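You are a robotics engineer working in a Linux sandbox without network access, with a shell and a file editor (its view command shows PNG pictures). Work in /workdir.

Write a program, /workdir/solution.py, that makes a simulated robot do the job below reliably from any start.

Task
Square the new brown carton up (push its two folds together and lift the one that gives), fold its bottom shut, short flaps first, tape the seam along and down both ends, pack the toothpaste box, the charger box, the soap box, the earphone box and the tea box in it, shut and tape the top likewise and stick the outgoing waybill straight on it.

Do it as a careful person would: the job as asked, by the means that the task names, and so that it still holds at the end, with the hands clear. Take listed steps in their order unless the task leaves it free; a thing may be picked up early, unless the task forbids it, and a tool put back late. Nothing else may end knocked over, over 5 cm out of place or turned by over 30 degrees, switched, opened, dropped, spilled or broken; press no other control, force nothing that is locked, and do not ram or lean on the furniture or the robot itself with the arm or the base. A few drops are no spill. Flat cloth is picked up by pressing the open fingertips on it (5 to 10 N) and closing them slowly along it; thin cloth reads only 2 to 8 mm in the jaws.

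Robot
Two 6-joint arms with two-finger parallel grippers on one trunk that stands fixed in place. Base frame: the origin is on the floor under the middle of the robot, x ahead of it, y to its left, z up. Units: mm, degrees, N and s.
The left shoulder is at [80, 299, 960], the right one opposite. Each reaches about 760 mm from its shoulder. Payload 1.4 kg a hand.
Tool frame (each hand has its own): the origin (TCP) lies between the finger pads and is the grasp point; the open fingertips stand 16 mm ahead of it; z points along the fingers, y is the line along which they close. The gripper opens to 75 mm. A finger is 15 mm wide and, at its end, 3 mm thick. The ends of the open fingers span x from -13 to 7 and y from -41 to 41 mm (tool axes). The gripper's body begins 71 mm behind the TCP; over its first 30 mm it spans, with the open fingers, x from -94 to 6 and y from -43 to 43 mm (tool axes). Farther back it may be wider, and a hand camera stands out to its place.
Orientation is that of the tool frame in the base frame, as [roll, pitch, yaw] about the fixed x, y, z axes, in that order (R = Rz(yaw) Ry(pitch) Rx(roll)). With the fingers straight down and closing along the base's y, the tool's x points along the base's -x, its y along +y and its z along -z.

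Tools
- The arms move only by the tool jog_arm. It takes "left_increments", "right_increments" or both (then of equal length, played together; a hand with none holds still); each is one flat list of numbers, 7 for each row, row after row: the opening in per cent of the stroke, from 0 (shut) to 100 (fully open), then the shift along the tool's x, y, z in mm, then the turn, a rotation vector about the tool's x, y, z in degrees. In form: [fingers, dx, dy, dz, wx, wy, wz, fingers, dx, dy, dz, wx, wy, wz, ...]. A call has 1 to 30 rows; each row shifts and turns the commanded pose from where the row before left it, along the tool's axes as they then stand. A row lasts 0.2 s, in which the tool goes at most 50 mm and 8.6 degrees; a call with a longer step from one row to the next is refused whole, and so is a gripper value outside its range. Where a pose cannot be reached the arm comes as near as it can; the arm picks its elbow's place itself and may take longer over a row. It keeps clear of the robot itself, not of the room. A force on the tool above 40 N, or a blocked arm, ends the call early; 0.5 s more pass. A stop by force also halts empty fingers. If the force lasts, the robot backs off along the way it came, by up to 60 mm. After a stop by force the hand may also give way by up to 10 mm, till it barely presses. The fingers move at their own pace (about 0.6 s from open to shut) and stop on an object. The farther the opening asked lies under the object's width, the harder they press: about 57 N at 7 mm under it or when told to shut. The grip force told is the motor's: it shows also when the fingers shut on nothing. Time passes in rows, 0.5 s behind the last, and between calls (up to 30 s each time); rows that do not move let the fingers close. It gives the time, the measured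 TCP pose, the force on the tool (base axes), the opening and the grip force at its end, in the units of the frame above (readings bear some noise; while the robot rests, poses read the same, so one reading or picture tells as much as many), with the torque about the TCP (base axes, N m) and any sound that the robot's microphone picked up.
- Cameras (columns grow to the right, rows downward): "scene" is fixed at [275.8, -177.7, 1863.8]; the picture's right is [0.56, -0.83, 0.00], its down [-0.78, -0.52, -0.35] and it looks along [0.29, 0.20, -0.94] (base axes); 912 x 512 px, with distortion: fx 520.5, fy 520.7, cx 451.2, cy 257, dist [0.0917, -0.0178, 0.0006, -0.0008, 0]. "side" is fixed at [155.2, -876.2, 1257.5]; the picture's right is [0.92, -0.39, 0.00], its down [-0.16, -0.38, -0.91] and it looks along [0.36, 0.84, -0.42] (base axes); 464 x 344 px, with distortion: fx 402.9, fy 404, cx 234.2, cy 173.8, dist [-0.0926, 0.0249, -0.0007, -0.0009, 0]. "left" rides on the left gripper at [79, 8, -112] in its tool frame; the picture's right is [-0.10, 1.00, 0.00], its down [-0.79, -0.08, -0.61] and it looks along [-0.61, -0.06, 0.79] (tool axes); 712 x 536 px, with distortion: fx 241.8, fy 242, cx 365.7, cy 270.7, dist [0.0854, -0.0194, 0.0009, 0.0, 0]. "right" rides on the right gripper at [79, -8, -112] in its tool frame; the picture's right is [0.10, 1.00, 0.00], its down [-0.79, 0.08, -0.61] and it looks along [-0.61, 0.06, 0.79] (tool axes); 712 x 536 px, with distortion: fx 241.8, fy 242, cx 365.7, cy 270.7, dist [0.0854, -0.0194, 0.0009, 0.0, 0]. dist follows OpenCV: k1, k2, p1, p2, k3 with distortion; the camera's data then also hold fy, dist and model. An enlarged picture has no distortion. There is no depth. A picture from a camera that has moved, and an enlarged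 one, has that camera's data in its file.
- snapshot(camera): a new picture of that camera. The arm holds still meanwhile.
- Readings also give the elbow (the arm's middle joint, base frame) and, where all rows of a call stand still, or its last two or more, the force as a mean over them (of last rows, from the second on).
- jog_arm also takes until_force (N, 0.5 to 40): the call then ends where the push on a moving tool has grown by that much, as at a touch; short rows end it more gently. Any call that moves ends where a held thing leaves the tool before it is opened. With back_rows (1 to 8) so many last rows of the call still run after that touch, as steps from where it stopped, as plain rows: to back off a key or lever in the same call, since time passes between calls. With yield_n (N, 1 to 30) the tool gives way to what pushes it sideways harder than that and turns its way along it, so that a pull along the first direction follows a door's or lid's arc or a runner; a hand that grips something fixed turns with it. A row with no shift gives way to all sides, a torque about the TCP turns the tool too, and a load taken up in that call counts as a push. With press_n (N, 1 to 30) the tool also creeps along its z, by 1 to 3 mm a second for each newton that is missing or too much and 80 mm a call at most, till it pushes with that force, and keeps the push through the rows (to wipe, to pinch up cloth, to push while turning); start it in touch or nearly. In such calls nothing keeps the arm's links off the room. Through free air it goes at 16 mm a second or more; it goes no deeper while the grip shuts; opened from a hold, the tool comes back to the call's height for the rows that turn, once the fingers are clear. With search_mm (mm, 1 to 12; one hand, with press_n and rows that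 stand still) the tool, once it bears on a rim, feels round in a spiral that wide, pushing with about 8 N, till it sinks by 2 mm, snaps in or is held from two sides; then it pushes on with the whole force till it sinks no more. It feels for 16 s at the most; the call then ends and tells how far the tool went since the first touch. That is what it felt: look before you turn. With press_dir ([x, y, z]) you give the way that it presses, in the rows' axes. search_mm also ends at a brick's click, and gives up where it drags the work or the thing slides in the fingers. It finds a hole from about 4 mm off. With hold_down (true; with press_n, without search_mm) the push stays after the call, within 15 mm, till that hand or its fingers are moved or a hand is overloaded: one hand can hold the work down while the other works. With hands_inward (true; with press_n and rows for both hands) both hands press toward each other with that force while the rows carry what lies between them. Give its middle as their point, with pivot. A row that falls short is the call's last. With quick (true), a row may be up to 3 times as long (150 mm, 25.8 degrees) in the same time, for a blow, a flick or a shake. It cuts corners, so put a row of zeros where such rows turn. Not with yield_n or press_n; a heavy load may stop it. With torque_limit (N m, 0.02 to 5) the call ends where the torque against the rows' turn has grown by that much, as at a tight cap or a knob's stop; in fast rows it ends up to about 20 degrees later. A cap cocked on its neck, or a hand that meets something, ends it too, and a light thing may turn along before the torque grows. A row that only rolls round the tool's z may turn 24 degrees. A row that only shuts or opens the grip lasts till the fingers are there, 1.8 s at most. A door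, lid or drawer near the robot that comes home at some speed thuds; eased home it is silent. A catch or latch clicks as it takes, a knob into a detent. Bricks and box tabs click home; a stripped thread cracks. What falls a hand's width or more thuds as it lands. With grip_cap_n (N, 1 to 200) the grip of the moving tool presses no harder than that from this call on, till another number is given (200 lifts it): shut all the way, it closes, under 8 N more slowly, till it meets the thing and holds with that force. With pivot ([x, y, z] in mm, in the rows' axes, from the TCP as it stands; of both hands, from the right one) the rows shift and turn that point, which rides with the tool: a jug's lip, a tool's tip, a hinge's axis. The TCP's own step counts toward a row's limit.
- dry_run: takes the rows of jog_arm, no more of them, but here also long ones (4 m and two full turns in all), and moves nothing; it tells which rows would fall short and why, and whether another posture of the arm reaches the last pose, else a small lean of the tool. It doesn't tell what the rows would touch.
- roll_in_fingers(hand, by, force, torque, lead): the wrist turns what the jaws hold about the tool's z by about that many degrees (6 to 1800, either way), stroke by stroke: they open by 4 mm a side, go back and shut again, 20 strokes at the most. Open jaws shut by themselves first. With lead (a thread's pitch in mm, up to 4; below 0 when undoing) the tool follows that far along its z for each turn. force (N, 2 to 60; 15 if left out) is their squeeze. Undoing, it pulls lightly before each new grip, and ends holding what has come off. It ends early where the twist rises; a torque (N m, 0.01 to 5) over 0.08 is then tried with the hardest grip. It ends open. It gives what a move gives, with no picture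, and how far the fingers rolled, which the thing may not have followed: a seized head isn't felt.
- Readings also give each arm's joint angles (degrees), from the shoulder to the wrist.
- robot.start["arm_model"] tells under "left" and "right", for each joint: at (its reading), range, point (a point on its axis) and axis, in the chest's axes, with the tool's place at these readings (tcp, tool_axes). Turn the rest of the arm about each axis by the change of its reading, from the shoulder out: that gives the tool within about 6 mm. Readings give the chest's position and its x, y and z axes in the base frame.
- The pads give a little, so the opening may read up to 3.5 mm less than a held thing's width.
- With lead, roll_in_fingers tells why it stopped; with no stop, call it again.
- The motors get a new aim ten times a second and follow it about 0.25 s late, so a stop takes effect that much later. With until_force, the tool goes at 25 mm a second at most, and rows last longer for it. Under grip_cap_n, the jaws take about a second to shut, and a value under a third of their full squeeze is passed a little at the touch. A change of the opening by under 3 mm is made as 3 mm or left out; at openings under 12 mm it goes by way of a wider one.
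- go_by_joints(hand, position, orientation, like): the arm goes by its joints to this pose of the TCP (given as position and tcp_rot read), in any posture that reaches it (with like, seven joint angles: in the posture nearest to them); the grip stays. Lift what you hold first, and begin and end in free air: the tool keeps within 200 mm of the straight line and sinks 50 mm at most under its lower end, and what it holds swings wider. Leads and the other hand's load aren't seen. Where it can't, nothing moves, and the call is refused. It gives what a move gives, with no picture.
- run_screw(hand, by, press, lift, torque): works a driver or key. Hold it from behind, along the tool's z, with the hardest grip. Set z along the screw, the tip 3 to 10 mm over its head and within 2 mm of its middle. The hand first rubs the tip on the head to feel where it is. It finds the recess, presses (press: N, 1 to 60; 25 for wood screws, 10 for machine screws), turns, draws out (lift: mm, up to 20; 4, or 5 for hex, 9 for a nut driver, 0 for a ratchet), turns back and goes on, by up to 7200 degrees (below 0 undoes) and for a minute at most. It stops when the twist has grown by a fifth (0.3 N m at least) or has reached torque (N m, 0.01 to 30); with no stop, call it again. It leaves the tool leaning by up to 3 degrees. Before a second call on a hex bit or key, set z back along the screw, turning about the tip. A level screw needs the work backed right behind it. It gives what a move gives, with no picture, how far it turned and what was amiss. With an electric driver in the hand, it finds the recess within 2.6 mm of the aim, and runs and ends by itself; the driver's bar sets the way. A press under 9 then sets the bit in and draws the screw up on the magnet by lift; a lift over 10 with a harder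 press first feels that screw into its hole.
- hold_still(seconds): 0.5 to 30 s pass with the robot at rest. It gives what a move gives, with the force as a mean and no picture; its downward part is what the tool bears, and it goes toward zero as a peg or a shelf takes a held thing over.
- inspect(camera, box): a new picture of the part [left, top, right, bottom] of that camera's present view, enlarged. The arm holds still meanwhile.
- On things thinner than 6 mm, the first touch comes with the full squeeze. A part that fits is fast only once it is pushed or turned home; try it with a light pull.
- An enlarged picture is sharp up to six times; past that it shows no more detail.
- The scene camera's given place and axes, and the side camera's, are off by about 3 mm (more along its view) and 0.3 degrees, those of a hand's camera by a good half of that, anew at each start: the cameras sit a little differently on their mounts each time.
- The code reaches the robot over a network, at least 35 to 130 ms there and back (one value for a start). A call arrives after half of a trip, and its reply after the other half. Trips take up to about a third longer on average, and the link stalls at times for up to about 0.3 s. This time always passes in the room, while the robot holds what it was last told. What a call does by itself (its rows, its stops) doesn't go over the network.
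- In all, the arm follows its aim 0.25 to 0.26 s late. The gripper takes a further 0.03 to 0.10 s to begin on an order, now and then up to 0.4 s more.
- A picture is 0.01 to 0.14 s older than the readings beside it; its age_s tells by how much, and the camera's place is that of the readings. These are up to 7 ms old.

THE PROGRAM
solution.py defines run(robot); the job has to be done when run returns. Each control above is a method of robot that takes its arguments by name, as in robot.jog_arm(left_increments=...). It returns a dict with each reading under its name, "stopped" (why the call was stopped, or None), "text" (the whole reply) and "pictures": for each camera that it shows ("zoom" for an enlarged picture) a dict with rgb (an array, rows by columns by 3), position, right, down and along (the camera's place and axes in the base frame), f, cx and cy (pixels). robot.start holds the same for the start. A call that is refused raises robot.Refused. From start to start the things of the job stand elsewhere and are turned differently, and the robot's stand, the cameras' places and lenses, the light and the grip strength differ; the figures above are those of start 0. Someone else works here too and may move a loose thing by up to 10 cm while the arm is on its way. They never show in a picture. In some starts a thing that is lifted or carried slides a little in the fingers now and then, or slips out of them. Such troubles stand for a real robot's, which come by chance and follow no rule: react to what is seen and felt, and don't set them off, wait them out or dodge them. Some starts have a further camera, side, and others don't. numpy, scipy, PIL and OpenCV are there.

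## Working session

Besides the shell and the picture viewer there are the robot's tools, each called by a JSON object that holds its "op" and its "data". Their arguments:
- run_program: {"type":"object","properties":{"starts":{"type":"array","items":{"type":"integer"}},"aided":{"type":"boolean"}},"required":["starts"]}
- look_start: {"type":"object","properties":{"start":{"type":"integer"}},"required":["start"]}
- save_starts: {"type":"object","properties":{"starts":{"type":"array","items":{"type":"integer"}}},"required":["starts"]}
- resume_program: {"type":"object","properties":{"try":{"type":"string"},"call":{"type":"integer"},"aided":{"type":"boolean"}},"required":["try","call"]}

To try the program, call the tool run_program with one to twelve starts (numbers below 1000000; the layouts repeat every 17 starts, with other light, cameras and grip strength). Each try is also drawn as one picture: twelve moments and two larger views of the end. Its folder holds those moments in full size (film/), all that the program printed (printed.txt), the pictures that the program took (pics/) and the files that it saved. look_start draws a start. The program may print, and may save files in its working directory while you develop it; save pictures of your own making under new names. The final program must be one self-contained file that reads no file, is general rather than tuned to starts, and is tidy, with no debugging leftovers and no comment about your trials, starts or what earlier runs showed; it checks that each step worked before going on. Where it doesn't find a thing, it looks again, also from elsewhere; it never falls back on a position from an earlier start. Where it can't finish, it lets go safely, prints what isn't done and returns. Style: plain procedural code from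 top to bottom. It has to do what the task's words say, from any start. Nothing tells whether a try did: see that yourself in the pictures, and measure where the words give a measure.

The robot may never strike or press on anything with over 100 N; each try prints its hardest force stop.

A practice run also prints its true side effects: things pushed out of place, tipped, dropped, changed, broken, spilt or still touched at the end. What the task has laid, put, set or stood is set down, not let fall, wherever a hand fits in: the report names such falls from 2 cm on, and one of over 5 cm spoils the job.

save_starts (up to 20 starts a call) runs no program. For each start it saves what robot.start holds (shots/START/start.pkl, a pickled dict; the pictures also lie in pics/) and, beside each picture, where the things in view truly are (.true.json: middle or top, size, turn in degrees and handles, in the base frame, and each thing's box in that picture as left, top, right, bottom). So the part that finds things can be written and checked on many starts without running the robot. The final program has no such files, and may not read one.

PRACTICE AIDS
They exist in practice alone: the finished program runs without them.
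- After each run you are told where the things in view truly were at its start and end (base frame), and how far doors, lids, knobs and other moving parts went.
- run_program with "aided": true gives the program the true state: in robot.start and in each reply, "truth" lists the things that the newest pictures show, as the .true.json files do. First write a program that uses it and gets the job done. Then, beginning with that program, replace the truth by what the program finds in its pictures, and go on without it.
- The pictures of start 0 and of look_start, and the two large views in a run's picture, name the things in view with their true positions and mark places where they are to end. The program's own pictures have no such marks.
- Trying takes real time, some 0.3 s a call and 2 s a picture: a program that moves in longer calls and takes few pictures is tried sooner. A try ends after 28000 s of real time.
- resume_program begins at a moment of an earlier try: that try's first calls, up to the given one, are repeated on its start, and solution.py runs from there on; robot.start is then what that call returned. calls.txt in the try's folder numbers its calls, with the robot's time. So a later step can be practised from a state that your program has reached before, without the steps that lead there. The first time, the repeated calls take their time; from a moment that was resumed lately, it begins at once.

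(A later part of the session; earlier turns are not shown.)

```bash
cd /workdir && cat src/h_flaps.py src/i_pick.py
```

```text
# ---------------------------------------------------------------- folding the flaps
# A style of folding is the hand's rotation and the point of it that pushes.

FLEX = 0.7      # mm by which fingers and card give for each N, unseen by the motors
FOLDER = ('left', 'right', 'right', 'left')
PUSH_SPOTS = ((0, 58), (-8, 58), (-10, 58), (0, 58))
OVERBENT = 146


def touching(k, style, fold, force=0):
    """The pose in which the hand rests on a flap that is folded thus, and its push."""
    box = STATE['carton']
    frame = box['pose'] @ flap_frame(k, fold, box['corner'])
    return on_face(frame @ shift(0, -FLEX * force), style[0], PUSH_SPOTS[k], style[1]), -force * frame[:3, 1]


def on_flap(k, style, fold, force=0):
    T, push = touching(k, style, fold, force)
    return eased(FOLDER[k], T, style[1]), push


def folding_ways(k, last):
    """The styles in which a flap can be folded this far, the folds and poses that they pass, and their scores.

    Past square the shut fingers push. Otherwise the upper one of the open fingers does, and the lower one ends on the wall.
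    """
    box, hand = STATE['carton'], FOLDER[k]
    wall = (box['pose'] @ wall_frame(k))[:3, :3]
    if last == OVERBENT:
        styles = [(lean(heading(-wall[:, 1]), tilt, spin + half), TIP)
                  for tilt in range(-20, 41, 10) for spin in range(-30, 31, 10) for half in (0, 180)]
    else:
        styles = [(wall @ rot(X, -tilt) @ rot(Y, slant) @ axes(-Z, flip * Y), TIP - 39 * flip * Y)
                  for tilt in (32, 38) for slant in range(-40, 41, 10) for flip in (1, -1)]
    folds, gap = [-22, 20, *np.arange(last, 45, -20)[::-1]], 75 * (last != OVERBENT)
    ways = np.array([eased(hand, [touching(k, style, fold)[0] for fold in folds], style[1]) for style in styles])
    states = [surroundings('carton') + panels(with_folds(box, [k], max(fold, 0))) for fold in folds]
    if k == 1 and gap:
        states[-1] += [panels(with_folds(box, [3], fold))[7] for fold in (30, 60)]
    scores = [rate(hand, ways[:, j:j + 1], state, gap) for j, state in enumerate(states)]
    return styles, folds, ways, np.min(scores + [clearance(hand, posture(hand, ways[:, -1]), panels(box)[k:k + 1], 0) + 12], 0)


def pinching(held, grip, bend):
    return STATE['carton']['pose'] @ flap_frame(held, bend) @ grip


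def brace(k, fold):
    """The unbraced carton would shear under the first push; leaning the pinched flap in presses its free end on the table."""
    return np.interp(fold, (30, 80), (18, 8)) * (k == 0)


def beside(hand, ways, others):
    """A score for how far each way stays from the other arm; a soft arm is told to go well beyond where it stands."""
    gaps = np.min([clearance(hand, q, [], 40, None, other) for q, other in zip(posture(hand, ways).transpose(1, 0, 2), others)], 0)
    return np.minimum(gaps, gaps / 3)


def overall(*scores):
    """The least of these scores, with a little regard for the others."""
    scores = np.minimum(25, np.broadcast_arrays(*scores))
    return scores.min(0) + scores.sum(0) / 20


def push_flap(k, style, last, anchor):
    """Folds a flap step by step, going on only when the fingers have caught up. anchor gives the other hand's station."""
    hand, fold = FOLDER[k], 36
    ARM[hand]['point'] = style[1]
    follow(10, **{hand: on_flap(k, style, 0)})
    for _ in range(20):
        push = on_flap(k, style, fold, 7.5 + 1.5 * (k > 1))
        follow(12, **{hand: push, other_hand(hand): anchor(fold, push[1] * [1, 1, 0])})
        report('flap %d %d' % (k, fold))
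        _, lag, out = (off_aim(hand) - off_aim(other_hand(hand)) * [1, 1, 0]) @ (STATE['carton']['pose'] @ flap_frame(k, fold))[:3, :3]
        caught_up = lag < 6 + 3 * (fold == 88) and out > -10
        if caught_up and fold == last:
            STATE['carton'] = with_folds(STATE['carton'], [k], 90)
            return
        trim(hand, gain=0.7)
        trim(other_hand(hand), Z, 0.6, turning=False)
        fold = min(last, fold + 13 * caught_up)
    fail('a flap does not fold')


def flap_grips(s):
    return [pose([s, BOARD / 2, 56], rot(Y, slant) @ axes(-Z, flip * Y)) for slant in range(-70, 71, 5) for flip in (1, -1)]


def check_pinch(hand):
    if not 1 < finger_gap(hand) < 7:
        fail('the flap is not between the fingers')


def true_up():
    """Pinches both short flaps and twists the standing carton square; it has sagged while it lay."""
    for _ in range(3):
        box, ways = STATE['carton'], {}
        if box['corner'] > 85.5:
            return
        for k, hand in enumerate(HANDS):
            tries = np.array([[box['pose'] @ flap_frame(k, 0, corner) @ grip for corner in (box['corner'], 102, 90)] for grip in flap_grips(0)])
            tries = np.concatenate([lifted(hand, 45, tries[:, :1]), tries, lifted(hand, 45, tries[:, 2:])], 1)
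            free = surroundings('carton') + panels(box)[6:8]
            ways[hand] = choose('pinch a short flap', tries, overall(rate(hand, tries, free, 45), 25 + 20 * tries[:, 1, 2, 2] ** 2 - 20))
        bring({hand: way[0] for hand, way in ways.items()}, 60)
        if carton_moved():
            continue
        follow(12, **{hand: way[1] for hand, way in ways.items()})
        settle(*HANDS)
        fingers(5, left=0, right=0)
        report('pinched')
        for k in (2, 3):
            follow(8, 3, **{hand: way[k] for hand, way in ways.items()})
            report('twisted')
            wait(5 if k == 2 else 0.5)
        fingers(4, left=40, right=40)
        follow(15, **{hand: way[4] for hand, way in ways.items()})
        STATE['carton'] = {**box, 'corner': 88}
        withdraw(corner=6)
    if STATE['carton']['corner'] < 83:
        fail('the carton does not stay square')


def fold_pinching(k, last, held, s, lock=0):
    """Folds a flap while the other hand holds the light carton by a standing flap, which it then bends in by `lock` over it."""
    box, hand = STATE['carton'], FOLDER[k]
    holder = other_hand(hand)
    styles, folds, ways, scores = folding_ways(k, last)
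    grips = flap_grips(s)
    standing = box['pose'] @ flap_frame(held, box['flaps'][held], box['corner'])
    free = surroundings('carton') + [panels(box)[4 + j] for j in range(4) if j != held]
    grip_scores = overall(rate(holder, [[lifted(holder, 45, standing @ grip), standing @ grip] for grip in grips], free, 45),
                          rate(holder, [[pinching(held, grip, bend) for bend in (brace(k, 0), lock / 2, lock)] for grip in grips], free, 4))
    pairs = [(i, j) for j in np.flatnonzero(grip_scores > -2) for i in np.argsort(-scores)[:25]]
    gaps = {j: beside(hand, ways, [as_obstacle(holder, posture(holder, pinching(held, grips[j], brace(k, fold) + lock * (fold == last))), 20)
                                   for fold in folds]) for j in {j for _, j in pairs}}
    i, j = choose('fold a flap', pairs, [overall(scores[i], grip_scores[j], gaps[j][i]) for i, j in pairs])
    print('   apart', [round(scores[i]), round(grip_scores[j]), round(gaps[j][i])])
    style, grip = styles[i], grips[j]
    bring({hand: ways[i][0], holder: lifted(holder, 45, standing @ grip)}, {hand: 100 * (last != OVERBENT), holder: 60})
    if carton_moved():
        return fold_pinching(k, last, held, s, lock)
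    follow(12, **{holder: standing @ grip})
    settle(holder)
    fingers(5, **{holder: 0})
    report('pinched %.1f' % finger_gap(holder))
    check_pinch(holder)
    follow(8, 4, **{holder: (pinching(held, grip, brace(k, 0)), -5 * Z)})
    report('braced')
    STATE['carton'] = {**box, 'corner': 90}
    push_flap(k, style, last, lambda fold, push: (pinching(held, grip, brace(k, fold)), -push - 5 * Z))
    if lock:
        for bend in np.linspace(0, lock, 4)[1:]:
            follow(8, 3, **{holder: (pinching(held, grip, bend), -8 * Z)})
            trim(holder, Z, 0.6, turning=False)
            report('lock')
    pinch = pinching(held, grip, brace(k, last) + 0.55 * lock)
    if k < 2:
        wait(12)
        relax(hand)
        follow(12, 3, **{hand: off_flap(k, style, last), holder: pinch})
    relax(holder)
    follow(**{holder: pinch})
    fingers(4, **{holder: 30})
    follow(15, **{holder: [pinch @ shift(z=-35), lifted(holder, 25, pinch @ shift(z=-35))]})
    STATE['carton'] = with_folds(STATE['carton'], [held], 0.55 * lock)
    return style


def fold_pressing(k):
    """Folds a long flap and stays on it, while the other hand holds the carton where it has just folded one."""
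    hand = FOLDER[k]
    styles, folds, ways, scores = folding_ways(k, 88)
    gaps = beside(hand, ways, [other_arm(hand)] * len(folds))
    i = choose('fold a flap', range(len(styles)), overall(scores, gaps))
    print('   apart', [round(scores[i]), round(gaps[i])])
    travel(hand, ways[i][0], surroundings(), 100)
    settle(hand)
    pressing = ARM[other_hand(hand)]['aim']
    push_flap(k, styles[i], 88, lambda fold, push: (pressing, -push - 11 * Z))
    return styles[i]


def off_flap(k, style, last):
    """The stations by which the fingers let a flap spring back and leave it."""
    return [on_flap(k, style, last - 25, 4), on_flap(k, style, 0.55 * last), lifted(FOLDER[k], 35, on_flap(k, style, 0.3 * last)[0])]


def withdraw(flaps=(), corner=1.0):
    for hand in HANDS:
        ARM[hand]['point'] = TIP
        park(hand)
    find_carton(flaps, corner)
    report('rest')


def fold_left_flap():
    """A short flap is bent far in, so that it stays down."""
    if STATE['carton']['flaps'][0] < 45:
        true_up()
    fold_pinching(0, OVERBENT, 1, 0)
    withdraw()


def fold_right_flap(packed):
    """Over the boxes there is no room to bend it far in; there the far long flap is leaned on it."""
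    fold_pinching(1, 92 if packed else OVERBENT, 3, -85, 62 * packed)
    withdraw((3,))


def fold_long_flaps():
    far = fold_pinching(3, 88, 2, -25)
    near = fold_pressing(2)
    follow(left=on_flap(3, far, 88, 12), right=on_flap(2, near, 88, 12))
    wait(10)
    for hand in HANDS:
        relax(hand)
    follow(12, left=off_flap(3, far, 90), right=off_flap(2, near, 90))
    STATE['carton'] = with_folds(STATE['carton'], (2, 3), 53)
    withdraw((2, 3))


# ---------------------------------------------------------------- picking and placing

def change(A, B):
    return np.linalg.norm(B[:2, 3] - A[:2, 3]) + abs(wrap(heading(B[:3, 0]) - heading(A[:3, 0])))


def search_near(name, views):
    """Looks for a thing round its known place. Tells how well it is seen, and where."""
    old = THINGS[name]
    yaw = heading(old[:3, 0])
    score, T = search(name, views, old[:2, 3], (130, 130), yaw + (np.arange(-84, 85, 12) if name in BOXES else np.arange(-48, 49, 12)))
    print('  near', name, round(score, 2), (T[:2, 3] - old[:2, 3]).round(), round(wrap(heading(T[:3, 0]) - yaw)))
    return score, T


def find_thing(name, hand):
    """Finds a thing exactly with a hand's camera. While it is not seen, searches the whole table and looks from elsewhere."""
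    for choice in range(4):
        middle = corners(bulk(name, THINGS[name])).mean((0, 1))
        views = look_from(hand, middle, (260, 300, 340), surroundings(), choice)
        score, T = search_near(name, views) if views else (0, None)
        if score > 0.44 - 0.04 * choice:
            THINGS[name] = T
            return
        park(hand)
        views.append(look('scene'))
        look_round(views, surroundings())
        THINGS[name] = search_table(name, views)[1]
    fail(f'the {name} is not to be seen')


def held_balls(name, grip):
    """Balls, in the tool's frame, that fill a thing held thus."""
    balls = []
    for middle, _, half in bulk(name, np.eye(4)):
        radius = min(half[1], half[2]) + 2
        counts = np.ceil(half[:2] / radius).astype(int)
        xs, ys = (np.linspace(-1, 1, count) * max(side - radius, 0) for count, side in zip(counts, half))
        balls += [(*xf(inv(grip), middle + [x, y, 0]), radius) for x in xs for y in ys]
    return np.array(balls)


def holds(hand, name):
    return abs(finger_gap(hand) + 1.5 - SHAPES[name][0]['size'][1]) < 5


def looks_alike(name, earlier, view):
    """How much two close pictures agree on the pattern of a thing's top, where it should lie."""
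    patterns = []
    for seen, rim_width in ((earlier, 6), (view, 12)):
        rows = []
        for part in SHAPES[name][:2]:
            reach = [np.arange(-size // 2 - rim_width, size // 2 + rim_width) for size in (part['size'][0], max(SHAPES[name][-1]['size'][1], part['size'][1]))]
            points = grid(THINGS[name] @ shift(*part['at'], part['size'][2]), *reach)
            image, shown = sample(seen, tint(seen).transpose(1, 2, 0), points) * np.float32([2, 2, 1]), grow(unhidden(seen, points) > 0.01, -4)
            rows.append(np.dstack([(cv2.GaussianBlur(image, (0, 0), 1.5) - cv2.GaussianBlur(image, (0, 0), 5)) * shown[..., None], shown]))
        patterns.append(rows)
    sums = sum(np.array([cv2.matchTemplate(*map(np.ascontiguousarray, pair), cv2.TM_CCORR) for pair in (
        (b[..., :3], a[..., :3]), (b[..., 3], (a[..., :3] ** 2).sum(2)), ((b[..., :3] ** 2).sum(2), a[..., 3]))]) for a, b in zip(*patterns))
    print('  alike', np.max(sums[0] / np.sqrt(sums[1] * sums[2] + 1)).round(2), sums[1].max().round())
    return np.max(sums[0] / np.sqrt(sums[1] * sums[2] + 1))


def reach_round(hand, name, grip, wary):
    """Lowers the open fingers round a thing. Tells whether they got there; when wary, also whether it has stayed in its place."""
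    view = look(hand)
    score, T = search_near(name, [view, look('scene')])
    if change(THINGS[name], T) < 15 and score > 0.3:
        THINGS[name] = T
    elif wary:
        return False
    for height in (48, 20, 0):
        follow(12 if height > 20 else 8, **{hand: lifted(hand, height, THINGS[name] @ grip)})
        if height < 48 and off_aim(hand)[2] > 8:
            return False
        if height != 20:
            settle(hand)
            earlier, view = view, look(hand)
            if looks_alike(name, earlier, view) < 0.35 and wary:
                return False
    return True


def pick(hand, name, best_grip, opening=100):
    """Takes a thing by the grip that suits where it lies, and lifts it. Gives that grip, in the thing's frame."""
    for attempt in range(6):
        before = THINGS[name]
        find_thing(name, hand)
        wary = attempt == 0 or change(before, THINGS[name]) > 15
        grip = best_grip()
        travel(hand, lifted(hand, 85, THINGS[name] @ grip), surroundings(), opening)
        if reach_round(hand, name, grip, wary):
            fingers(5, **{hand: 0})
            print('  gap', finger_gap(hand), off_aim(hand).round(1))
            if holds(hand, name):
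                weight, centre = WEIGHTS[name]
                ARM[hand].update(held=held_balls(name, grip), weight=[(weight * Z, xf(inv(grip), centre))], load=(name, THINGS.pop(name), grip))
                follow(12, **{hand: lifted(hand, 70)})
                return grip
            fingers(4, **{hand: opening})
        print('again pick')
        follow(15, **{hand: lifted(hand, 85, THINGS[name] @ grip)})
    return fail(f'the {name} cannot be gripped')


def let_go(hand, opening):
    ARM[hand].update(held=None, load=None, weight=[], point=TIP, trim=np.zeros(6))
    send({hand: [command(hand, ARM[hand]['q'])] * 2})
    fingers(4, **{hand: opening})


def put(hand, name, T, grip):
    """Sets the held thing down on the table at T."""
    travel(hand, lifted(hand, 45, T @ grip), surroundings())
    settle(hand)
    follow(8, **{hand: T @ grip})
    let_go(hand, 90)
    THINGS[name] = T
    follow(15, **{hand: lifted(hand, 85)})
```

```bash
cd /workdir && cat src/j_tape.py src/k_pack.py
```

```text
# ---------------------------------------------------------------- taping

ROLLER = np.array([230.0, -34, 28])
TAPE_WAY = [(-160, -50, 0), (-125, 0, 0), (-100, 12, 3), (-30, 12, 20), (40, 12, 35), (110, 12, 50), (137, -10, 54), (126, -64, 54), (200, 15, 30)]


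def gun_grip(slant, reverse):
    """On the handle, as near to the roll as the fingers' sloping backs allow."""
    along = 42 if reverse else min(42, 23 + slant)
    return pose([along, 0, 25 if reverse else 30], rot(Y, -slant) @ lean(spin=180 * reverse))


def carrying_grip(*places):
    slants = range(40, 0, -5)
    scores = rate('right', [[up @ T @ gun_grip(slant, False) for T in places for up in (np.eye(4), shift(z=85))] for slant in slants],
                  surroundings('gun'), 60)
    return gun_grip(choose('take the gun', slants, np.minimum(scores, 12)), False)


def gun_at(s, z, tilt):
    """The gun with its roller at s along the seam and z over the lid, its handle tilted forward from upright."""
    return STATE['carton']['pose'] @ placed([s, 5, z + LID], rot(Y, tilt) @ np.array([-Z, -X, Y]).T, ROLLER)


def gun_stand():
    """A free place where the gun can be put with one grip and taken with the reverse one, which taping needs."""
    site = work_site()
    box = [block([*site[:2], TABLE], site[2], [LENGTH + 50, WIDTH + 50, 10])]
    places = [pose([x, y, TABLE], rot(Z, yaw)) for x in range(220, 561, 20) for y in range(-480, -139, 20)
              for yaw in (*range(-110, -39, 10), *range(40, 111, 10))]
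    grips = [carrying_grip(THINGS['gun']), gun_grip(0, True), gun_grip(20, True)]
    scores = np.minimum(20, rate('right', [[up @ T @ grip for grip in grips for up in (np.eye(4), shift(z=85))] for T in places], surroundings('gun'), 60))
    for k in np.flatnonzero(scores > -2):
        blocks = bulk('gun', places[k])
        x, y, _ = corners(blocks).reshape(-1, 3).T
        others = box + bulk('feeder', THINGS['feeder'])
        scores[k] = min(scores[k], apart(blocks, others), x.min() - STATE['front'] + 20, y.min() - THINGS['feeder'][1, 3] + 80)
        scores[k] += 0.1 * min(apart(blocks, box), 60)
    return choose('turn the gun', places, scores)


def move_gun(goal):
    grip = pick('right', 'gun', lambda: carrying_grip(THINGS['gun'], goal), 90)
    put('right', 'gun', goal, grip)


def take_gun():
    """Takes the gun from its stand in the reverse grip."""
    def best_grip():
        grips = [gun_grip(slant, True) for slant in range(0, 26, 5)]
        return choose('hold the gun', grips, np.minimum(
            rate('right', [[THINGS['gun'] @ grip] for grip in grips], surroundings('gun'), 60) + 15,
            rate('right', [[gun_at(*at) @ grip for at in TAPE_WAY] for grip in grips], ROOM + STATE['walls'], 22)))

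    grip = pick('right', 'gun', best_grip, 90)
    ARM['right']['point'] = xf(inv(grip), ROLLER)
    return grip


def hold_seam():
    """Presses both long flaps shut with the left hand's open fingers."""
    C = STATE['carton']['pose']

    def above(tilt, height):
        return C @ placed([45, 0, LID + 5 + height], lean(180, tilt), TIP)

    tilts = (30, 35, 40, 45)
    tilt = choose('hold the seam', tilts, rate('left', [[above(t, 0), above(t, 60)] for t in tilts], surroundings('carton'), 55) + np.array(tilts) / 2)
    travel('left', above(tilt, 60), surroundings(), 70)
    settle('left')
    if carton_moved():
        return hold_seam()
    follow(8, left=[above(tilt, 35), (above(tilt, 15), -9 * Z), (above(tilt, 0), -18 * Z)])
    STATE['carton'] = with_folds(STATE['carton'], (2, 3), 90)
    report('held')


def hold_lid(grip):
    """Moves the left hand to the lid's far edge, out of the gun's way, and holds the carton down there."""
    C = STATE['carton']['pose']
    other = as_obstacle('right', posture('right', np.array([gun_at(*at) @ grip for at in TAPE_WAY[3:]])), 22, ARM['right']['held'])
    places = [C @ placed([s, -66, LID + 3], lean(towards, tilt, spin), TIP) for s in (-20, 20, 60)
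              for towards in range(60, 151, 15) for tilt in (25, 35, 45) for spin in range(-180, 180, 30)]
    T = choose('hold the lid', places, rate('left', [[T, shift(z=45) @ T] for T in places], surroundings('carton'), 0, None, other))
    follow(10, left=[ARM['left']['aim'], lifted('left', 60)])
    travel('left', shift(z=45) @ T, surroundings(), 0)
    settle('left')
    follow(8, left=[T, (T, -14 * Z)])


def lay_tape(grip):
    """Rolls the tape up the right end, along the seam and down the left end, and cuts it."""
    C = STATE['carton']['pose']

    def roll(s, z, tilt, inward=0, down=0, gain=0.7):
        force = C[:3, :3] @ [inward, 0, -down]
        follow(8, 3, right=(gun_at(s, z, tilt) @ grip, force), left=(ARM['left']['aim'], ARM['left']['force'] * Z - 0.5 * force * [1, 1, 0]))
        trim('right', unit(force) if force.any() else None, gain)
        s, side, z = xf(inv(C) @ where('right'), ARM['right']['point'])
        print('  roll', np.round([s, side, z - LID]), round(tilt), *[h[6:] for h in STATE['heard']]); STATE['heard'].clear()
        return s, z - LID

    travel('right', gun_at(-165, -50, 0) @ grip, surroundings())
    settle('right')
    roll(-140, -50, 0)
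    roll(-125, -50, 0, 2)
    wall = roll(-123, -50, 0, 5)[0]
    for z, push in ((-32, 5), (-14, 4), (0, 2.5), (8, 2), (14, 2), (20, 2), (26, 2)):
        s, height = roll(wall, z, 0, push, gain=0.5)
        if s > wall + 7:
            break
    s = max(s, wall + 20)
    roll(s, height, 2, gain=0)
    roll(s + 3, 15, 3, down=4, gain=0.5)
    top = roll(s + 6, 15, 4, down=8, gain=0.5)[1]
    for s in np.arange(s + 26, -29, 22):
        top = roll(s, top, (s + 115) / 5, down=8)[1]
    report('first part')
    hold_lid(grip)
    for s in np.linspace(s, 95, 6)[1:]:
        top = roll(s, top, (s + 115) / 4.3, down=8)[1]
    report('second part')
    save('edge')
    roll(108, top, 52, down=5, gain=0.5)
    roll(114, top, 52, down=1, gain=0.3)
    for s, z in ((128, top), (137, 0), (137, -12), (128, -14)):
        roll(s, z, 54, gain=0.4)
    roll(125, -14, 54, -2, gain=0.4)
    wall = roll(124, -14, 54, -5, gain=0.4)[0]
    for z in (-28, -42, -54, -64):
        wall = roll(wall, z, 54, -5, gain=0.6)[0]
    report('far wall')
    relax('right')
    for at in ((wall + 5, -60, 54), (150, -50, 45), (185, -20, 35), (200, 15, 30), (200, 50, 30)):
        roll(*at, gain=0)
    follow(10, left=[ARM['left']['aim'], lifted('left', 60)])
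    report('cut')


def tape_seam():
    grip = take_gun()
    hold_seam()
    STATE['gun'] = grip
    save('gun')
    lay_tape(grip)
    park('left')
    put('right', 'gun', STATE['stand'], grip)
    park('right')
    find_carton(corner=3)
    report('taped')


# ---------------------------------------------------------------- packing

# Where each box goes: along the carton, across it, and how high above its floor. The left short flap keeps room to be bent in.
SLOTS = {'toothpaste box': (-20, -37, 0), 'charger box': (21, 31, 0), 'soap box': (-64, 31, 0),
         'earphone box': (-26, 30, 34), 'tea box': (-22, -32, 34)}
PACKING_LEAN = 12


def box_grip(name, along, slant, spin, roll=0):
    """Across a box, in its frame. Rolled fingers go as deep as the table lets the lower one."""
    height = SHAPES[name][0]['size'][2]
    return placed([along, 0, max(height - 27 + abs(slant) / 3, 3 + 35 * abs(sin(roll)) + 8 * abs(sin(slant)))],
                  rot(X, roll) @ rot(Y, -slant) @ lean(spin=spin), TIP)


def in_slot(name):
    """The box as it is set down in the carton, leaning towards the middle, where the hand has room."""
    s, y, z = SLOTS[name]
    lift = SHAPES[name][0]['size'][1] / 2 * sin(PACKING_LEAN)
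    return STATE['carton']['pose'] @ pose([s, y, z + lift - HALF_HEIGHT[0]], rot(X, PACKING_LEAN * np.sign(y)))


def packing_grips(name):
    """The grips on a box, and how much room each leaves the hand in the carton."""
    length, width, _ = SHAPES[name][0]['size']
    grips = np.array([box_grip(name, along, slant, spin) for along in np.linspace(-1, 1, 11) * min(length / 2 - 9, 30)
                      for slant in np.arange(-22.5, 23, 2.5) for spin in (0, 180)])
    ways = [[in_slot(name) @ grip, shift(z=25) @ in_slot(name) @ grip] for grip in grips]
    return grips, rate('left', ways, ROOM + panels(STATE['carton'])[:8], width + 8) - np.abs(grips[:, 0, 3]) / 20


def taking(name, grips):
    """How well the left hand gets at a box with each of these grips, from either end."""
    return [rate('left', [[end @ grip, lifted('left', 60, end @ grip)] for grip in grips], surroundings(name), 75)
            for end in (THINGS[name], THINGS[name] @ pose(np.zeros(3), rot(Z, 180)))]


def best_of(what, name, grips, scores):
    """The best grip on a box; the box's known pose is turned end for end where that suits it."""
    both = overall(np.array(taking(name, grips)), scores)
    end, k = choose(what, list(np.ndindex(both.shape)), both.ravel())
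    THINGS[name] = THINGS[name] @ pose(np.zeros(3), rot(Z, 180 * end))
    return grips[k]


def bring_near(name):
    """Moves a box that lies awkwardly to a free place from which it can be packed."""
    options = [(slant, spin, roll) for slant in range(-60, 61, 10) for spin in (0, 180) for roll in range(-24, 25, 4)]
    grips = np.array([box_grip(name, 0, *option) for option in options])
    grip = pick('left', name, lambda: best_of('fetch a box', name, grips, [12 - abs(roll) / 3 - abs(slant) / 30 for slant, _, roll in options]))
    slant, spin, _ = options[int(np.argmin(np.abs(grips - grip).sum((1, 2))))]
    level = box_grip(name, 0, slant, spin)
    grips, scores = packing_grips(name)
    places = [pose([x, y, TABLE], rot(Z, yaw)) for x in range(int(STATE['front']) + 45, 581, 25)
              for y in range(220, int(STATE['left']) - 55, 25) for yaw in range(0, 360, 30)]
    fits = rate('left', [[T @ level, lifted('left', 60, T @ level), T @ grips[np.argmax(scores)]] for T in places], surroundings(), 75)
    for k in np.flatnonzero(fits > -2):
        blocks = bulk(name, places[k])
        edge = corners(blocks)[..., 0].min() - STATE['front']
        fits[k] = overall(fits[k], room_for(blocks) - 12, apart(blocks, working_room() + [footprint(STATE['carton'])]), edge)
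    put('left', name, choose('put a box down', places, fits), level)
    park('left')


def clear_room():
    for name in BOXES:
        if apart(bulk(name, THINGS[name]), working_room()) < -8:
            bring_near(name)


def way_in(low, gap):
    """Poses, from above the flaps down to this one, that keep the hand and the box clear of the carton."""
    C, way = STATE['carton']['pose'], [low]
    steps = [(tilt, along) for tilt in range(0, 16, 3) for along in range(-18, 19, 6)]
    for rise in (30, 35, 35, 35, 35, 40):
        body = xf(way[-1], [0, 0, -100])
        tries = np.array([placed(body + C[:3, :3] @ [along, 0, rise], rot(C[:3, 1], tilt) @ way[-1][:3, :3], [0, 0, -100]) for tilt, along in steps])
        scores = np.minimum(rate('left', tries[:, None], ROOM + panels(STATE['carton'])[:8], gap, ARM['left']['held']), 16)
        way.append(choose('enter the carton', tries, scores - [tilt / 6 + abs(along) / 12 for tilt, along in steps]))
    return way[::-1]


def pack_box(name):
    grips, scores = packing_grips(name)
    find_thing(name, 'left')
    if np.minimum(taking(name, grips), scores).max() < min(8, scores.max() - 2):
        bring_near(name)
    grip = pick('left', name, lambda: best_of('pack a box', name, grips, scores))
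    gap = SHAPES[name][0]['size'][1] + 9
    way = way_in(in_slot(name) @ grip, gap)
    travel('left', way[0], surroundings())
    settle('left')
    report('above')
    for stations in (way[1:3], way[3:5], way[5:6]):
        follow(10, 4, left=stations)
        settle('left', within=2.5)
    follow(6, left=way[-1])
    report('in')
    let_go('left', gap / 0.75)
    follow(10, 4, left=way[::-1])
    report('out')
    withdraw()
```

```bash
cd /workdir && cat src/l_label.py src/m_run.py full.py res.py build.py dev/fake.py dev/aid.py dev/off.py
```

```text
# ---------------------------------------------------------------- the waybill
# Its frame lies in its middle: x points from the end that overhangs the feeder to the other one.

PINCH = np.array([-33.0, 0, 0])
FREE_LENGTH = 80.0
LAYING_DIP = 35


def label_site():
    return np.array([max(410, STATE['front'] + 125), 40, 60])


def label_place():
    """On the far long flap, beside the seam, as the card shows."""
    return STATE['carton']['pose'] @ shift(0, -38, LID)


def label_grip(skew, flip):
    return placed(PINCH, rot(Z, skew) @ axes(X, flip * Z), TIP)


def raised(T, dip, up, ahead=0, roll=0):
    """The label with its pinched end raised and shifted from T, and its free end dipping."""
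    return T @ placed(PINCH + [ahead, 0, up], rot(X, roll) @ rot(Y, dip), PINCH)


def see_label(view, T, leeway):
    """Shifts and turns the label's pose until it fits the white patch that is seen there; None if none does."""
    def sheet(values):
        return pose(T[:3, 3] + values[:3], rot(Z, values[3]) @ T[:3, :3])

    red, blue, light = tint(view)
    scale = view['lens'][0, 0] / np.linalg.norm(view_pose(view)[:3, 3] - T[:3, 3])
    white = (np.hypot(red - 0.14, blue - 0.08) < 0.11) & (light > -0.3)
    size = int(4 * scale) + 1
    for patch in patches(grow(grow(grow(white, size), -2 * size), size), 700 * scale ** 2)[:3]:
        hull = cv2.fillConvexPoly(np.zeros(white.shape, 'u1'), cv2.convexHull(cv2.findNonZero(patch.astype('u1'))), 1) > 0
        border = np.argwhere(patch & ~grow(hull, -2))[:, ::-1]
        seen = [(view, sight_lines(view, np.random.default_rng(0).permutation(border)[:200]))]
        values, gaps = fit(lambda p: ray_gaps(seen, [(sheet(p)[:3, 3], sheet(p)[:3, :3], np.array([47, 30, 0]))]), np.zeros(4), leeway, (15, 5, 1.5))
        print('  label', values.round(1), round(np.mean(np.abs(gaps) < 2), 2))
        if np.mean(np.abs(gaps) < 2) > 0.6:
            return sheet(values)
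    return None


def take_label():
    """Pinches the overhanging end and peels the label off the feeder. Gives the grip, in the label's frame."""
    options = [(skew, flip, dip, roll) for skew in range(-15, 46, 15) for flip in (1, -1) for dip in range(15, 66, 5) for roll in range(-20, 21, 10)]
    laying = rate('right', [[raised(label_place(), LAYING_DIP, up) @ label_grip(*o[:2]) for up in (8, 70)] for o in options], surroundings(), 10)
    cost = np.array([abs(skew) / 6 + dip / 10 + abs(roll) / 4 for skew, _, dip, roll in options])
    for _ in range(4):
        find_thing('feeder', 'right')
        T = THINGS['feeder'] @ shift(-36, 0, 75)
        taking = rate('right', [[raised(T, dip, *at, roll) @ label_grip(skew, flip) for at in ((35, -35), (5, -30), (5, 0), (55, 5))]
                                for skew, flip, dip, roll in options], surroundings('feeder'), 35)
        skew, flip, dip, roll = choose('pinch the label', options, np.minimum(np.minimum(taking, laying), 12) + 12 - cost)
        grip = label_grip(skew, flip)
        travel('right', raised(T, dip, 35, -35, roll) @ grip, surroundings(), 45)
        settle('right')
        T = see_label(look('right', T[:3, 3], 90), T, [15, 15, 10, 5])
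        if T is None:
            continue
        for at in ((5, -30), (5, 0)):
            follow(8, right=raised(T, dip, *at, roll) @ grip)
            settle('right')
        fingers(5, right=0)
        relax('right')
        follow(6, right=[raised(T, dip, *at, roll) @ grip for at in ((25, -2), (55, 5))] + [lifted('right', 50, raised(T, dip, 55, 5, roll) @ grip)])
        ARM['right']['held'] = np.array([(*xf(inv(grip), [x, y, 0]), 16) for x in (-15, 10, 35) for y in (-15, 15)])
        aim = hang_label(grip)
        if aim is not None:
            return grip, aim
        ARM['right']['held'] = None
    fail('the waybill does not come off the feeder')


def hang_label(grip):
    """Brings the label over its place and turns it straight. Gives that place as the arm has to aim at it, or None if no label is seen."""
    aim = label_place()
    hanging = raised(aim, LAYING_DIP + 8, 75, 18)
    travel('right', raised(aim, LAYING_DIP, 75, 18) @ grip, surroundings())
    if carton_moved():
        return hang_label(grip)
    for attempt in range(3):
        settle('right')
        T = see_label(look('scene', hanging[:3, 3], 130), hanging, [15, 15, 5, 8])
        if T is None:
            return aim if attempt else None
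        if np.linalg.norm((T - hanging)[:2, 3]) < 4 and abs(wrap(heading(T[:3, 0]) - heading(hanging[:3, 0]))) < 1:
            break
        aim = blend(aim, hanging @ inv(T) @ aim, 0.8)
        follow(6, 2, right=raised(aim, LAYING_DIP, 75, 18) @ grip)
    return aim


def stick_label():
    """Lays the label down from its free end, pins it with the left hand, draws the right fingers out and wipes it on."""
    grip, aim = take_label()
    P, low = label_place(), raised(aim, LAYING_DIP, 8) @ grip
    along, holding = P[:3, 0], pose(-58 * P[:3, 0] - 8 * Z) @ low
    turns = [lean(heading(-along) + aside, tilt, spin) for aside in range(0, 121, 10) for tilt in range(10, 46, 5) for spin in (-90, 90)]
    scores = [rate('left', [[placed(xf(P, [x, y, up]), turn, TIP) for x in (45, end) for y in (-24, 24) for up in (0, 30)] for turn in turns],
                   surroundings('carton'), 0, None, as_obstacle('right', posture('right', T), 10)) for end, T in ((4, low), (-48, holding))]
    turn = choose('press on the label', turns, overall(*scores) + 20 * np.abs([P[:3, 1] @ turn[:, 0] for turn in turns]))

    def left(x, y, up, force=np.zeros(3)):
        return placed(xf(P, [x, y, up]), turn, TIP), force

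    ARM['right']['held'] = None
    for up in (50, 36, 22, 10):
        follow(5, right=raised(aim, LAYING_DIP, up, FREE_LENGTH - 1 - np.sqrt(FREE_LENGTH ** 2 - up ** 2)) @ grip)
        settle('right', within=2.5 if up > 20 else 8)
    travel('left', left(38, 0, 30)[0], surroundings(), 0)
    settle('left')
    for x in (38, 22, 6):
        follow(8, left=[ARM['left']['aim'], lifted('left', 8), left(x, 0, 8), left(x, 0, 0), left(x, 0, 0, -10 * Z)])
    relax('right')
    follow(4, openings={'right': 16}, right=[shift(z=4) @ low] * 4 + [pose(8 * Z - 35 * along) @ low, shift(z=18) @ holding])
    follow(8, openings={'right': 0}, right=[shift(z=18) @ holding] * 3 + [holding, (holding, -14 * Z)])
    for y in (0, -12, 12, -24, 24):
        follow(12, left=[ARM['left']['aim'], lifted('left', 12), left(43, y, 12), left(43, y, 0), left(43, y, 0, -6 * Z)], right=(holding, -14 * Z))
        for x in np.linspace(43, -48, 4)[1:]:
            follow(8, left=left(x, y, 0, -4.5 * along - 6 * Z), right=(holding, 5 * along - 14 * Z))
            trim('left', Z, 0.6, turning=False)
        relax('left')
    follow(12, left=[ARM['left']['aim'], lifted('left', 50)], right=[holding, lifted('right', 50, holding)])
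    withdraw()
    T = see_label(look('scene', label_place()[:3, 3], 130), label_place(), [15, 15, 1, 8])
    report('labelled')
    if T is None or abs(wrap(heading(T[:3, 0]) - seam_heading(STATE['carton']))) > 5:
        fail('the waybill is not seen lying straight on the carton')


# ---------------------------------------------------------------- the job

def recover():
    """Frees both hands after a trouble. What they still hold goes back where it was taken; what they lost lies somewhere below."""
    for hand in HANDS:
        if ARM[hand]['load'] and not holds(hand, ARM[hand]['load'][0]):
            name, _, grip = ARM[hand]['load']
            T = where(hand) @ inv(grip)
            THINGS[name] = pose([*T[:2, 3], TABLE], rot(Z, heading(T[:3, 0])))
            ARM[hand].update(held=None, load=None, weight=[])
        with suppress(RuntimeError):
            back_off(hand)
    for hand in sorted(HANDS, key=lambda hand: bool(ARM[hand]['load'])):
        if ARM[hand]['load']:
            put(hand, *ARM[hand]['load'])
        ARM[hand].update(held=None, point=TIP)
        with suppress(RuntimeError):
            park(hand)


def attempt(step, *arguments):
    """Does a step; after a trouble, frees the hands, finds the carton again and starts the step anew."""
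    for retries in range(4):
        STATE['retries'] = retries
        try:
            if retries:
                recover()
                if 'carton' in STATE:
                    withdraw((), 8)
            step(*arguments)
            return
        except (RuntimeError, STATE['robot'].Refused) as trouble:
            print('again:', trouble)
            last = trouble
    raise last


def lay_gun_ready():
    STATE.setdefault('home', THINGS['gun'])
    STATE['stand'] = gun_stand()
    move_gun(STATE['stand'])
    park('right')


def put_gun_back():
    move_carton(label_site(), 80)
    move_gun(STATE['home'])


STEPS = (('find the things', survey),
         ('lay the tape gun ready', lay_gun_ready),
         ('make room for the carton', clear_room),
         ('square the carton up', square_up),
         ('stand it bottom up', stand_up, 14),
         ('fold the left bottom flap', fold_left_flap),
         ('fold the right bottom flap', fold_right_flap, False),
         ('fold the long bottom flaps', fold_long_flaps),
         ('tape the bottom', tape_seam),
         ('lay the carton on its side', lay_on_side),
         ('stand it on its bottom', stand_up, 0),
         *((f'pack the {name}', pack_box, name) for name in SLOTS),
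         ('fold the left top flap', fold_left_flap),
         ('fold the right top flap', fold_right_flap, True),
         ('fold the long top flaps', fold_long_flaps),
         ('tape the top', tape_seam),
         ('put the tape gun back', put_gun_back),
         ('stick the waybill on', stick_label))


def run(robot, first=0):
    if not first:
        begin(robot)
    for k, (name, *step) in list(enumerate(STEPS))[first:]:
        print('STEP', k, name)
        try:
            attempt(*step)
        except (RuntimeError, robot.Refused) as trouble:
            with suppress(RuntimeError, robot.Refused):
                recover()
            print(f'Stopped: {trouble}. Not done:', '; '.join(name for name, *_ in STEPS[k:]))
            return
        save(f's{k + 1}')
    print('Done.')
import sys; sys.path.insert(0,'/workdir/dev')
from aid import *
def run(robot):
    quiet(robot,lambda:lib.run(robot))
# res.py RUN STEP -> writes solution.py that resumes the job at that step, prints the call number
import sys,re
run,k=sys.argv[1],int(sys.argv[2]);last=sys.argv[3] if len(sys.argv)>3 else '99'
open('/workdir/solution.py','w').write(f'''import sys; sys.path.insert(0,'/workdir/dev')
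from aid import *
def run(robot):
    restore(robot,'{run}/s{k}');lib.STEPS=STEPS[:{last}]
    quiet(robot,lambda:lib.run(robot,{k}))
''')
t=float(re.findall(r'saved s%d at ([\d.]+)'%k,open(f'/workdir/runs/{run}/log.txt').read())[-1])
L=[l.split() for l in open(f'/workdir/runs/{run}/calls.txt')]
print([' '.join(l) for l in L if abs(float(l[1])-t)<0.06])
import glob,sys
s=''.join(open(f).read() for f in sorted(glob.glob('/workdir/src/*.py'))).rstrip()+'\n'
open('/workdir/dev/lib.py','w').write(s)
if len(sys.argv)>1: open('/workdir/solution.py','w').write(s)
print(s.count('\n'),'lines')
from off import *
import copy
LAY=pickle.load(open('/workdir/dev/layouts.pkl','rb'))
GUNS={}
class Fake:
    class Refused(Exception):pass
    def __init__(s):
        s.T={h:PARKED[h].copy() for h in HANDS};s.gap={h:75. for h in HANDS};s.t=0;s.n=0;s.width={h:2.6 for h in HANDS};s.start=s.reply()
    def reply(s):
        r=dict(stopped=None,text='',clock=s.t)
        for h in HANDS:
            T=links(h,ARM[h]['q'])[1] if h in ARM and s.n else s.T[h]
            r.update({h+'_position':T[:3,3],h+'_tcp_rot':Rotation.from_matrix(T[:3,:3]).as_euler('xyz',degrees=True),h+'_finger_gap':s.gap[h],h+'_contact_force':np.zeros(3),h+'_grip_force':0})
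        return r
    def jog_arm(s,**k):
        s.n+=1
        for h in HANDS:
            if h+'_increments' in k:
                r=np.reshape(k[h+'_increments'],(-1,7));s.gap[h]=max(r[-1,0]*.75,s.width[h]);n=len(r)
        s.t+=.2*n+.6;return s.reply()
    def hold_still(s,seconds):s.t+=seconds;return s.reply()
def fake(layout):
    STATE.clear();ARM.clear();THINGS.clear();r=Fake();begin(r);L=copy.deepcopy(LAY[layout])
    THINGS.update(L['things']);STATE.update(walls=L['walls'],front=L['front'],left=L['left'],carton=flat_carton(*L['flat']))
    if 'gun' not in THINGS:THINGS['gun']=pose([L['front']+60,L['flat'][1]-300,TABLE])
    lib.report=lambda tag:None;lib.save=lambda n:0;lib.print=lambda *a:None
    lib.find_carton=lambda *a,**k:0
    lib.carton_moved=lambda:False
    def ft(name,hand):r.width[hand]=SHAPES[name][0]['size'][1]-1.5
    lib.find_thing=ft
    def lg(hand,o,f=lib.__dict__.setdefault('_let_go',lib.let_go)):r.width[hand]=2.6;f(hand,o)
    lib.let_go=lg
    lib.search_near=lambda n,v:(1,THINGS[n],0)
    lib.look=lambda *a,**k:None
    LOG.clear();lib.choose=quiet_choose
    return r
LOG=[]
def quiet_choose(what,options,scores):
    b=int(np.argmax(scores));LOG.append(f'{what.split()[0]}:{scores[b]:.0f}')
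    if scores[b]<-2:fail('no room to '+what)
    return options[b]
from lib import *
import lib, pickle, time
from PIL import Image
np.set_printoptions(precision=1,suppress=True,linewidth=170)
ERR16={'left':np.array([0.02,0.13,0.12,-0.37,-0.12,-0.43,-2.,0.09,-0.53]),'right':np.array([0.43,0.36,-0.42,0.25,0.94,-1.0,0.32,0.8,0.])}
TR={}
def truths(cams=('scene','side')):
    seen={}
    for c in cams:
        try: seen.update({t['name']:t for t in STATE['robot'].snapshot(camera=c)['truth']})
        except STATE['robot'].Refused: pass
    TR.update(seen);return seen
def true_carton():
    """in the frame whose z points to the bottom end (or the top, once STATE['flipped']), x towards the left wall"""
    t=truths();n='new brown carton';get=lambda s:t.get((n+' '+s).strip())
    sides=['left','right','back','front']
    P=[get('left wall'),get('right wall'),get('back wall'),get('')]+[get(f'{s} {e} flap') for e in('bottom','top') for s in sides]
    old=STATE.get('true flaps',np.zeros(8));fl=np.array([p['now'] if p else o for p,o in zip(P[4:],old)]);STATE['true flaps']=fl
    th=P[0]['now'] if P[0] else P[1]['now'] if P[1] else 180-P[2]['now'] if P[2] else STATE.get('true corner',90.);STATE['true corner']=th
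    # x to the left wall, z to the bottom: y points from the back wall to the front wall
    order=[0,1,3,2];P=[P[4*j+i] for j in range(3) for i in order];fl=fl[[0,1,3,2,4,5,7,6]]
    C=np.array([b[0] for b in panels(carton(np.eye(4),th,fl))]);k=[i for i,p in enumerate(P) if p]
    A=C[k];B=np.array([P[i]['centre'] for i in k])
    R=Rotation.align_vectors(B-B.mean(0),A-A.mean(0))[0].as_matrix();T=pose(B.mean(0)-R@A.mean(0),R)
    if STATE.get('flipped'):T=T@pose([0,0,0],rot(X,180));th=180-th;fl=fl[[4,5,7,6,0,1,3,2]]
    return carton(T,th,fl)
def report(tag):
    if 'truth' not in STATE['reply']:return print(tag,*[off_aim(h).round().astype(int) for h in HANDS])
    try:b=true_carton()
    except Exception as e:return print(tag,'no truth')
    T=b['pose']
    print(tag,'th',round(b['corner'],1),T[:3,3].round().astype(int),'az %.0f'%heading(T[:3,0]),'xz %.0f'%(100*T[2,0]),'Z',(T[:3,2]*100).round().astype(int),'fl',b['flaps'][:4].round().astype(int),*[off_aim(h).round().astype(int) for h in HANDS],'give',*[int(np.linalg.norm(ARM[h]['sent'][:3,3]-reading(h)[:3,3])) for h in HANDS],*STATE['heard']);STATE['heard'].clear()
    return b
def fake_find():
    b=report('seen');T=b['pose'];az=heading(T[:3,0]);R=rot(Z,-az)@T[:3,:3]
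    a=np.degrees(np.arctan2(R[2,1],R[1,1]));STATE['carton']=set_down(b,T[:2,3],rot(Z,az)@rot(X,90*round(a/90)));return STATE['carton']
def hook():
    lib.report=report;lib.save=save
def save(name='state'):
    STATE.pop('last views',None)
    for v in STATE['whole'].values():v.pop('tint',None)
    pickle.dump((ARM,THINGS,{k:v for k,v in STATE.items() if k not in('robot','reply')}),open(name+'.pkl','wb'));print('saved',name,'at',STATE['reply']['clock'])
def restore(robot,path):
    begin(robot);hook();a,t,s=pickle.load(open('/workdir/runs/'+path+'.pkl','rb'));ARM.update(a);THINGS.update(t);STATE.update(s)
def _proj(c,P):
    q=(np.atleast_2d(P)-c['position'])@np.array([c['right'],c['down'],c['along']]).T
    return q[:,:2]/q[:,2:]*c['f']+[c['cx'],c['cy']]
def shots(name,P,r=200,cams=('side',)):
    for cam in cams:
        c=STATE.setdefault('cams',{}).get(cam)
        if c is None:c=STATE['cams'][cam]=STATE['robot'].snapshot(camera=cam)['pictures'][cam]
        u=_proj(c,P)[0];k=r*c['f']/np.linalg.norm(np.array(P)-c['position']);H,W=c['rgb'].shape[:2]
        p=STATE['robot'].inspect(camera=cam,box=[int(v) for v in(max(0,u[0]-k),max(0,u[1]-k),min(W,u[0]+k),min(H,u[1]+k))])['pictures']['zoom']
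        Image.fromarray(p['rgb']).save(f'{name}_{cam}.png')
def check_things():
    tr=truths();o=[]
    for n,T in THINGS.items():
        k={'gun':'blue tape gun','feeder':'outgoing waybill'}.get(n,n);at={'gun':[93.9,16.4,0],'feeder':[-36,0,0]}.get(n,[0,0,0])
        if k in tr:o+=[n[:5],np.r_[(xf(T,at)-tr[k]['centre'])[:2],wrap(heading(T[:,0])-tr[k]['yaw']-90*(n=='feeder'),180)].round().astype(int)]
    print(*o)
def check_gun(grip):
    g=truths(('scene','side','right')).get('blue tape gun');G=where('right')@inv(grip)
    if g:print('   gun true-model (gun axes)',G[:3,:3].T@(g['centre']-xf(G,[93.9,16.4,29])),g.get('tilt'))
def snap(name,cam):
    Image.fromarray(STATE['robot'].snapshot(camera=cam)['pictures'][cam]['rgb']).save(name+'.png')
def ends(tag='',hands=(('left',1),('right',-1))):
    C=STATE['carton']['pose']
    for hand,s in hands:
        target=xf(C,[112*s,0,20])
        turns=[lean(heading(-s*C[:3,0])+o,t,sp) for o in range(-60,61,15) for t in (30,40,50,60,70) for sp in range(-180,180,30)]
        poses=np.array([placed(target-d*R@SIGHT,R,CAMERA_AT) for R in turns for d in (200,240)])
        sc=rate(hand,poses[:,None],surroundings(),75)
        k=np.argmax(np.minimum(sc,10)+20*((poses[:,:3,:3]@SIGHT)@(-s*C[:3,0])))
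        travel(hand,poses[k],surroundings(),100);wait(.6)
        shots(tag+'end',target,110,(hand,));park(hand)
def fix_things(names=None,limit=30):
    tr=truths()
    for n in names or BOXES:
        if n in tr and n in THINGS and np.linalg.norm(THINGS[n][:2,3]-tr[n]['centre'][:2])>limit:
            THINGS[n]=pose([*tr[n]['centre'][:2],TABLE],rot(Z,tr[n]['yaw']));print('fixed',n)
def inside():
    b=true_carton();tr=truths(('scene','left'));C=inv(b['pose'])
    print('inside',*[(n[:3],(xf(C,tr[n]['centre'])+[0,0,47]).round().astype(int).tolist(),round(wrap(tr[n]['yaw']-heading(b['pose'][:3,0]),180)),tr[n].get('tilt')) for n in BOXES if n in tr and n not in THINGS])
def lab(tag,cams=('scene',),hand='right'):
    t=truths(('scene','side','right')).get('outgoing waybill')
    print(tag,t and (t['centre'],t['yaw'],t.get('tilt'),t['foot_top_z']),'gap',finger_gap('right'),off_aim('right').round(1),*STATE['heard']);STATE['heard'].clear()
    shots(tag,t['centre'] if t else xf(where('right'),[0,0,40]),100,cams)
    if hand:shots2(tag,hand,t['centre'] if t else xf(where('right'),[0,0,40]))
def shots2(tag,hand,P):
    v=look(hand,np.array(P,float),90);Image.fromarray(v['rgb']).save(tag+'_hand.png')
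lib.lab=lab

import builtins,io
def quiet(robot,fn):
    """runs fn, writes the full log to log.txt and prints only a digest"""
    hook();f=open('log.txt','w',buffering=1);L=[]
    def pr(*a,**k):
        b=io.StringIO();builtins.print(*a,file=b,**k);t=b.getvalue();f.write(t);L.append(t)
    lib.print=pr;globals()['print']=pr
    import sys
    tf=open('trace.txt','w',buffering=1);send0=lib.send
    def send(tracks,*a,**k):
        ok=None
        try:send0(tracks,*a,**k);ok=True
        finally:note_trace(tracks,ok)
    def note_trace(tracks,ok):
        fr=sys._getframe(2);names=[]
        while fr and len(names)<3:
            if fr.f_code.co_name not in('<lambda>','run'):names.append(fr.f_code.co_name)
            fr=fr.f_back
        r=STATE['reply']
        tf.write('%.1f %s %s\n'%(r['clock'],'<'.join(names),' | '.join('%s at %s off %s give %d F %s gap %.1f'%(h[0],xf(where(h),ARM[h]['point']).round().astype(int),off_aim(h).round().astype(int),np.linalg.norm(ARM[h]['sent'][:3,3]-reading(h)[:3,3]),np.round(r[h+'_contact_force']).astype(int),finger_gap(h)) for h in tracks)+('' if ok else ' CUT')))
    lib.send=send
    try:fn()
    except Exception:
        import traceback;pr(traceback.format_exc())
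    finally:
        steps=[l for l in L if l.startswith('STEP')]
        builtins.print(steps[-1].strip() if steps else '','| cuts',sum(l.startswith('cut short') for l in L),'retries',sum(l.startswith('again') for l in L),'|',L[-1].split('Not done')[0][-400:])
import sys; sys.path.insert(0,'/workdir/dev')
from aid import *
class R:pass
def load(run):
    s=int(run.split('start')[1])%17
    r=R();r.start=pickle.load(open(f'/workdir/shots/{s}/start.pkl','rb'));begin(r);THINGS.clear()
    return pickle.load(open(f'/workdir/runs/{run}/survey.pkl','rb'))
def sheet(ims,cols,w,name='view/m.png'):
    ims=[cv2.resize(np.asarray(i).astype('u1'),(w,int(w*ims[0].shape[0]/ims[0].shape[1])),interpolation=cv2.INTER_AREA) for i in ims];ims+=[ims[0]*0]*(-len(ims)%cols)
    Image.fromarray(np.vstack([np.hstack(ims[i:i+cols]) for i in range(0,len(ims),cols)])).save('/workdir/'+name)
def overlay(v,blocks=(),lines=None):
    im=np.ascontiguousarray(v['rgb']).copy()
    for C in corners(blocks) if len(blocks) else ():
        for a in range(8):
            for b in(1,2,4):
                if not a&b:
                    u=project(v,np.linspace(C[a],C[a+b],6))
                    if (np.abs(u)<3000).all():cv2.polylines(im,[(u*16).astype('i4')],False,(0,255,255),1,cv2.LINE_AA,4)
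    if lines is not None:
        for u in project(v,xf(view_pose(v),lines*100)):cv2.circle(im,tuple(u.round().astype(int)),2,(255,0,0),-1)
    return im
def loadcal(run):
    spot,views,tr=load(run);p,e,a=pickle.load(open('/workdir/view/cal.pkl','rb'))[run];STATE['scene error']=e
    for h in HANDS:ARM[h]['errors']=a[h]
    return p,views,tr
def rest(path):
    s=int(path.split('start')[1].split('/')[0])%17
    r=R();r.start=pickle.load(open(f'/workdir/shots/{s}/start.pkl','rb'));THINGS.clear();restore(r,path)
def thing_blocks(): return [b for n,T in THINGS.items() for b in bulk(n,T)]
def ortho(v,z=TABLE+30,xs=np.arange(800,100,-3),ys=np.arange(650,-650,-3)):
    P=grid(shift(z=z),xs,ys);im=sample(v,v['rgb'],P);w=unhidden(v,P);im[w==0]*=[1,.3,.3];return im
```

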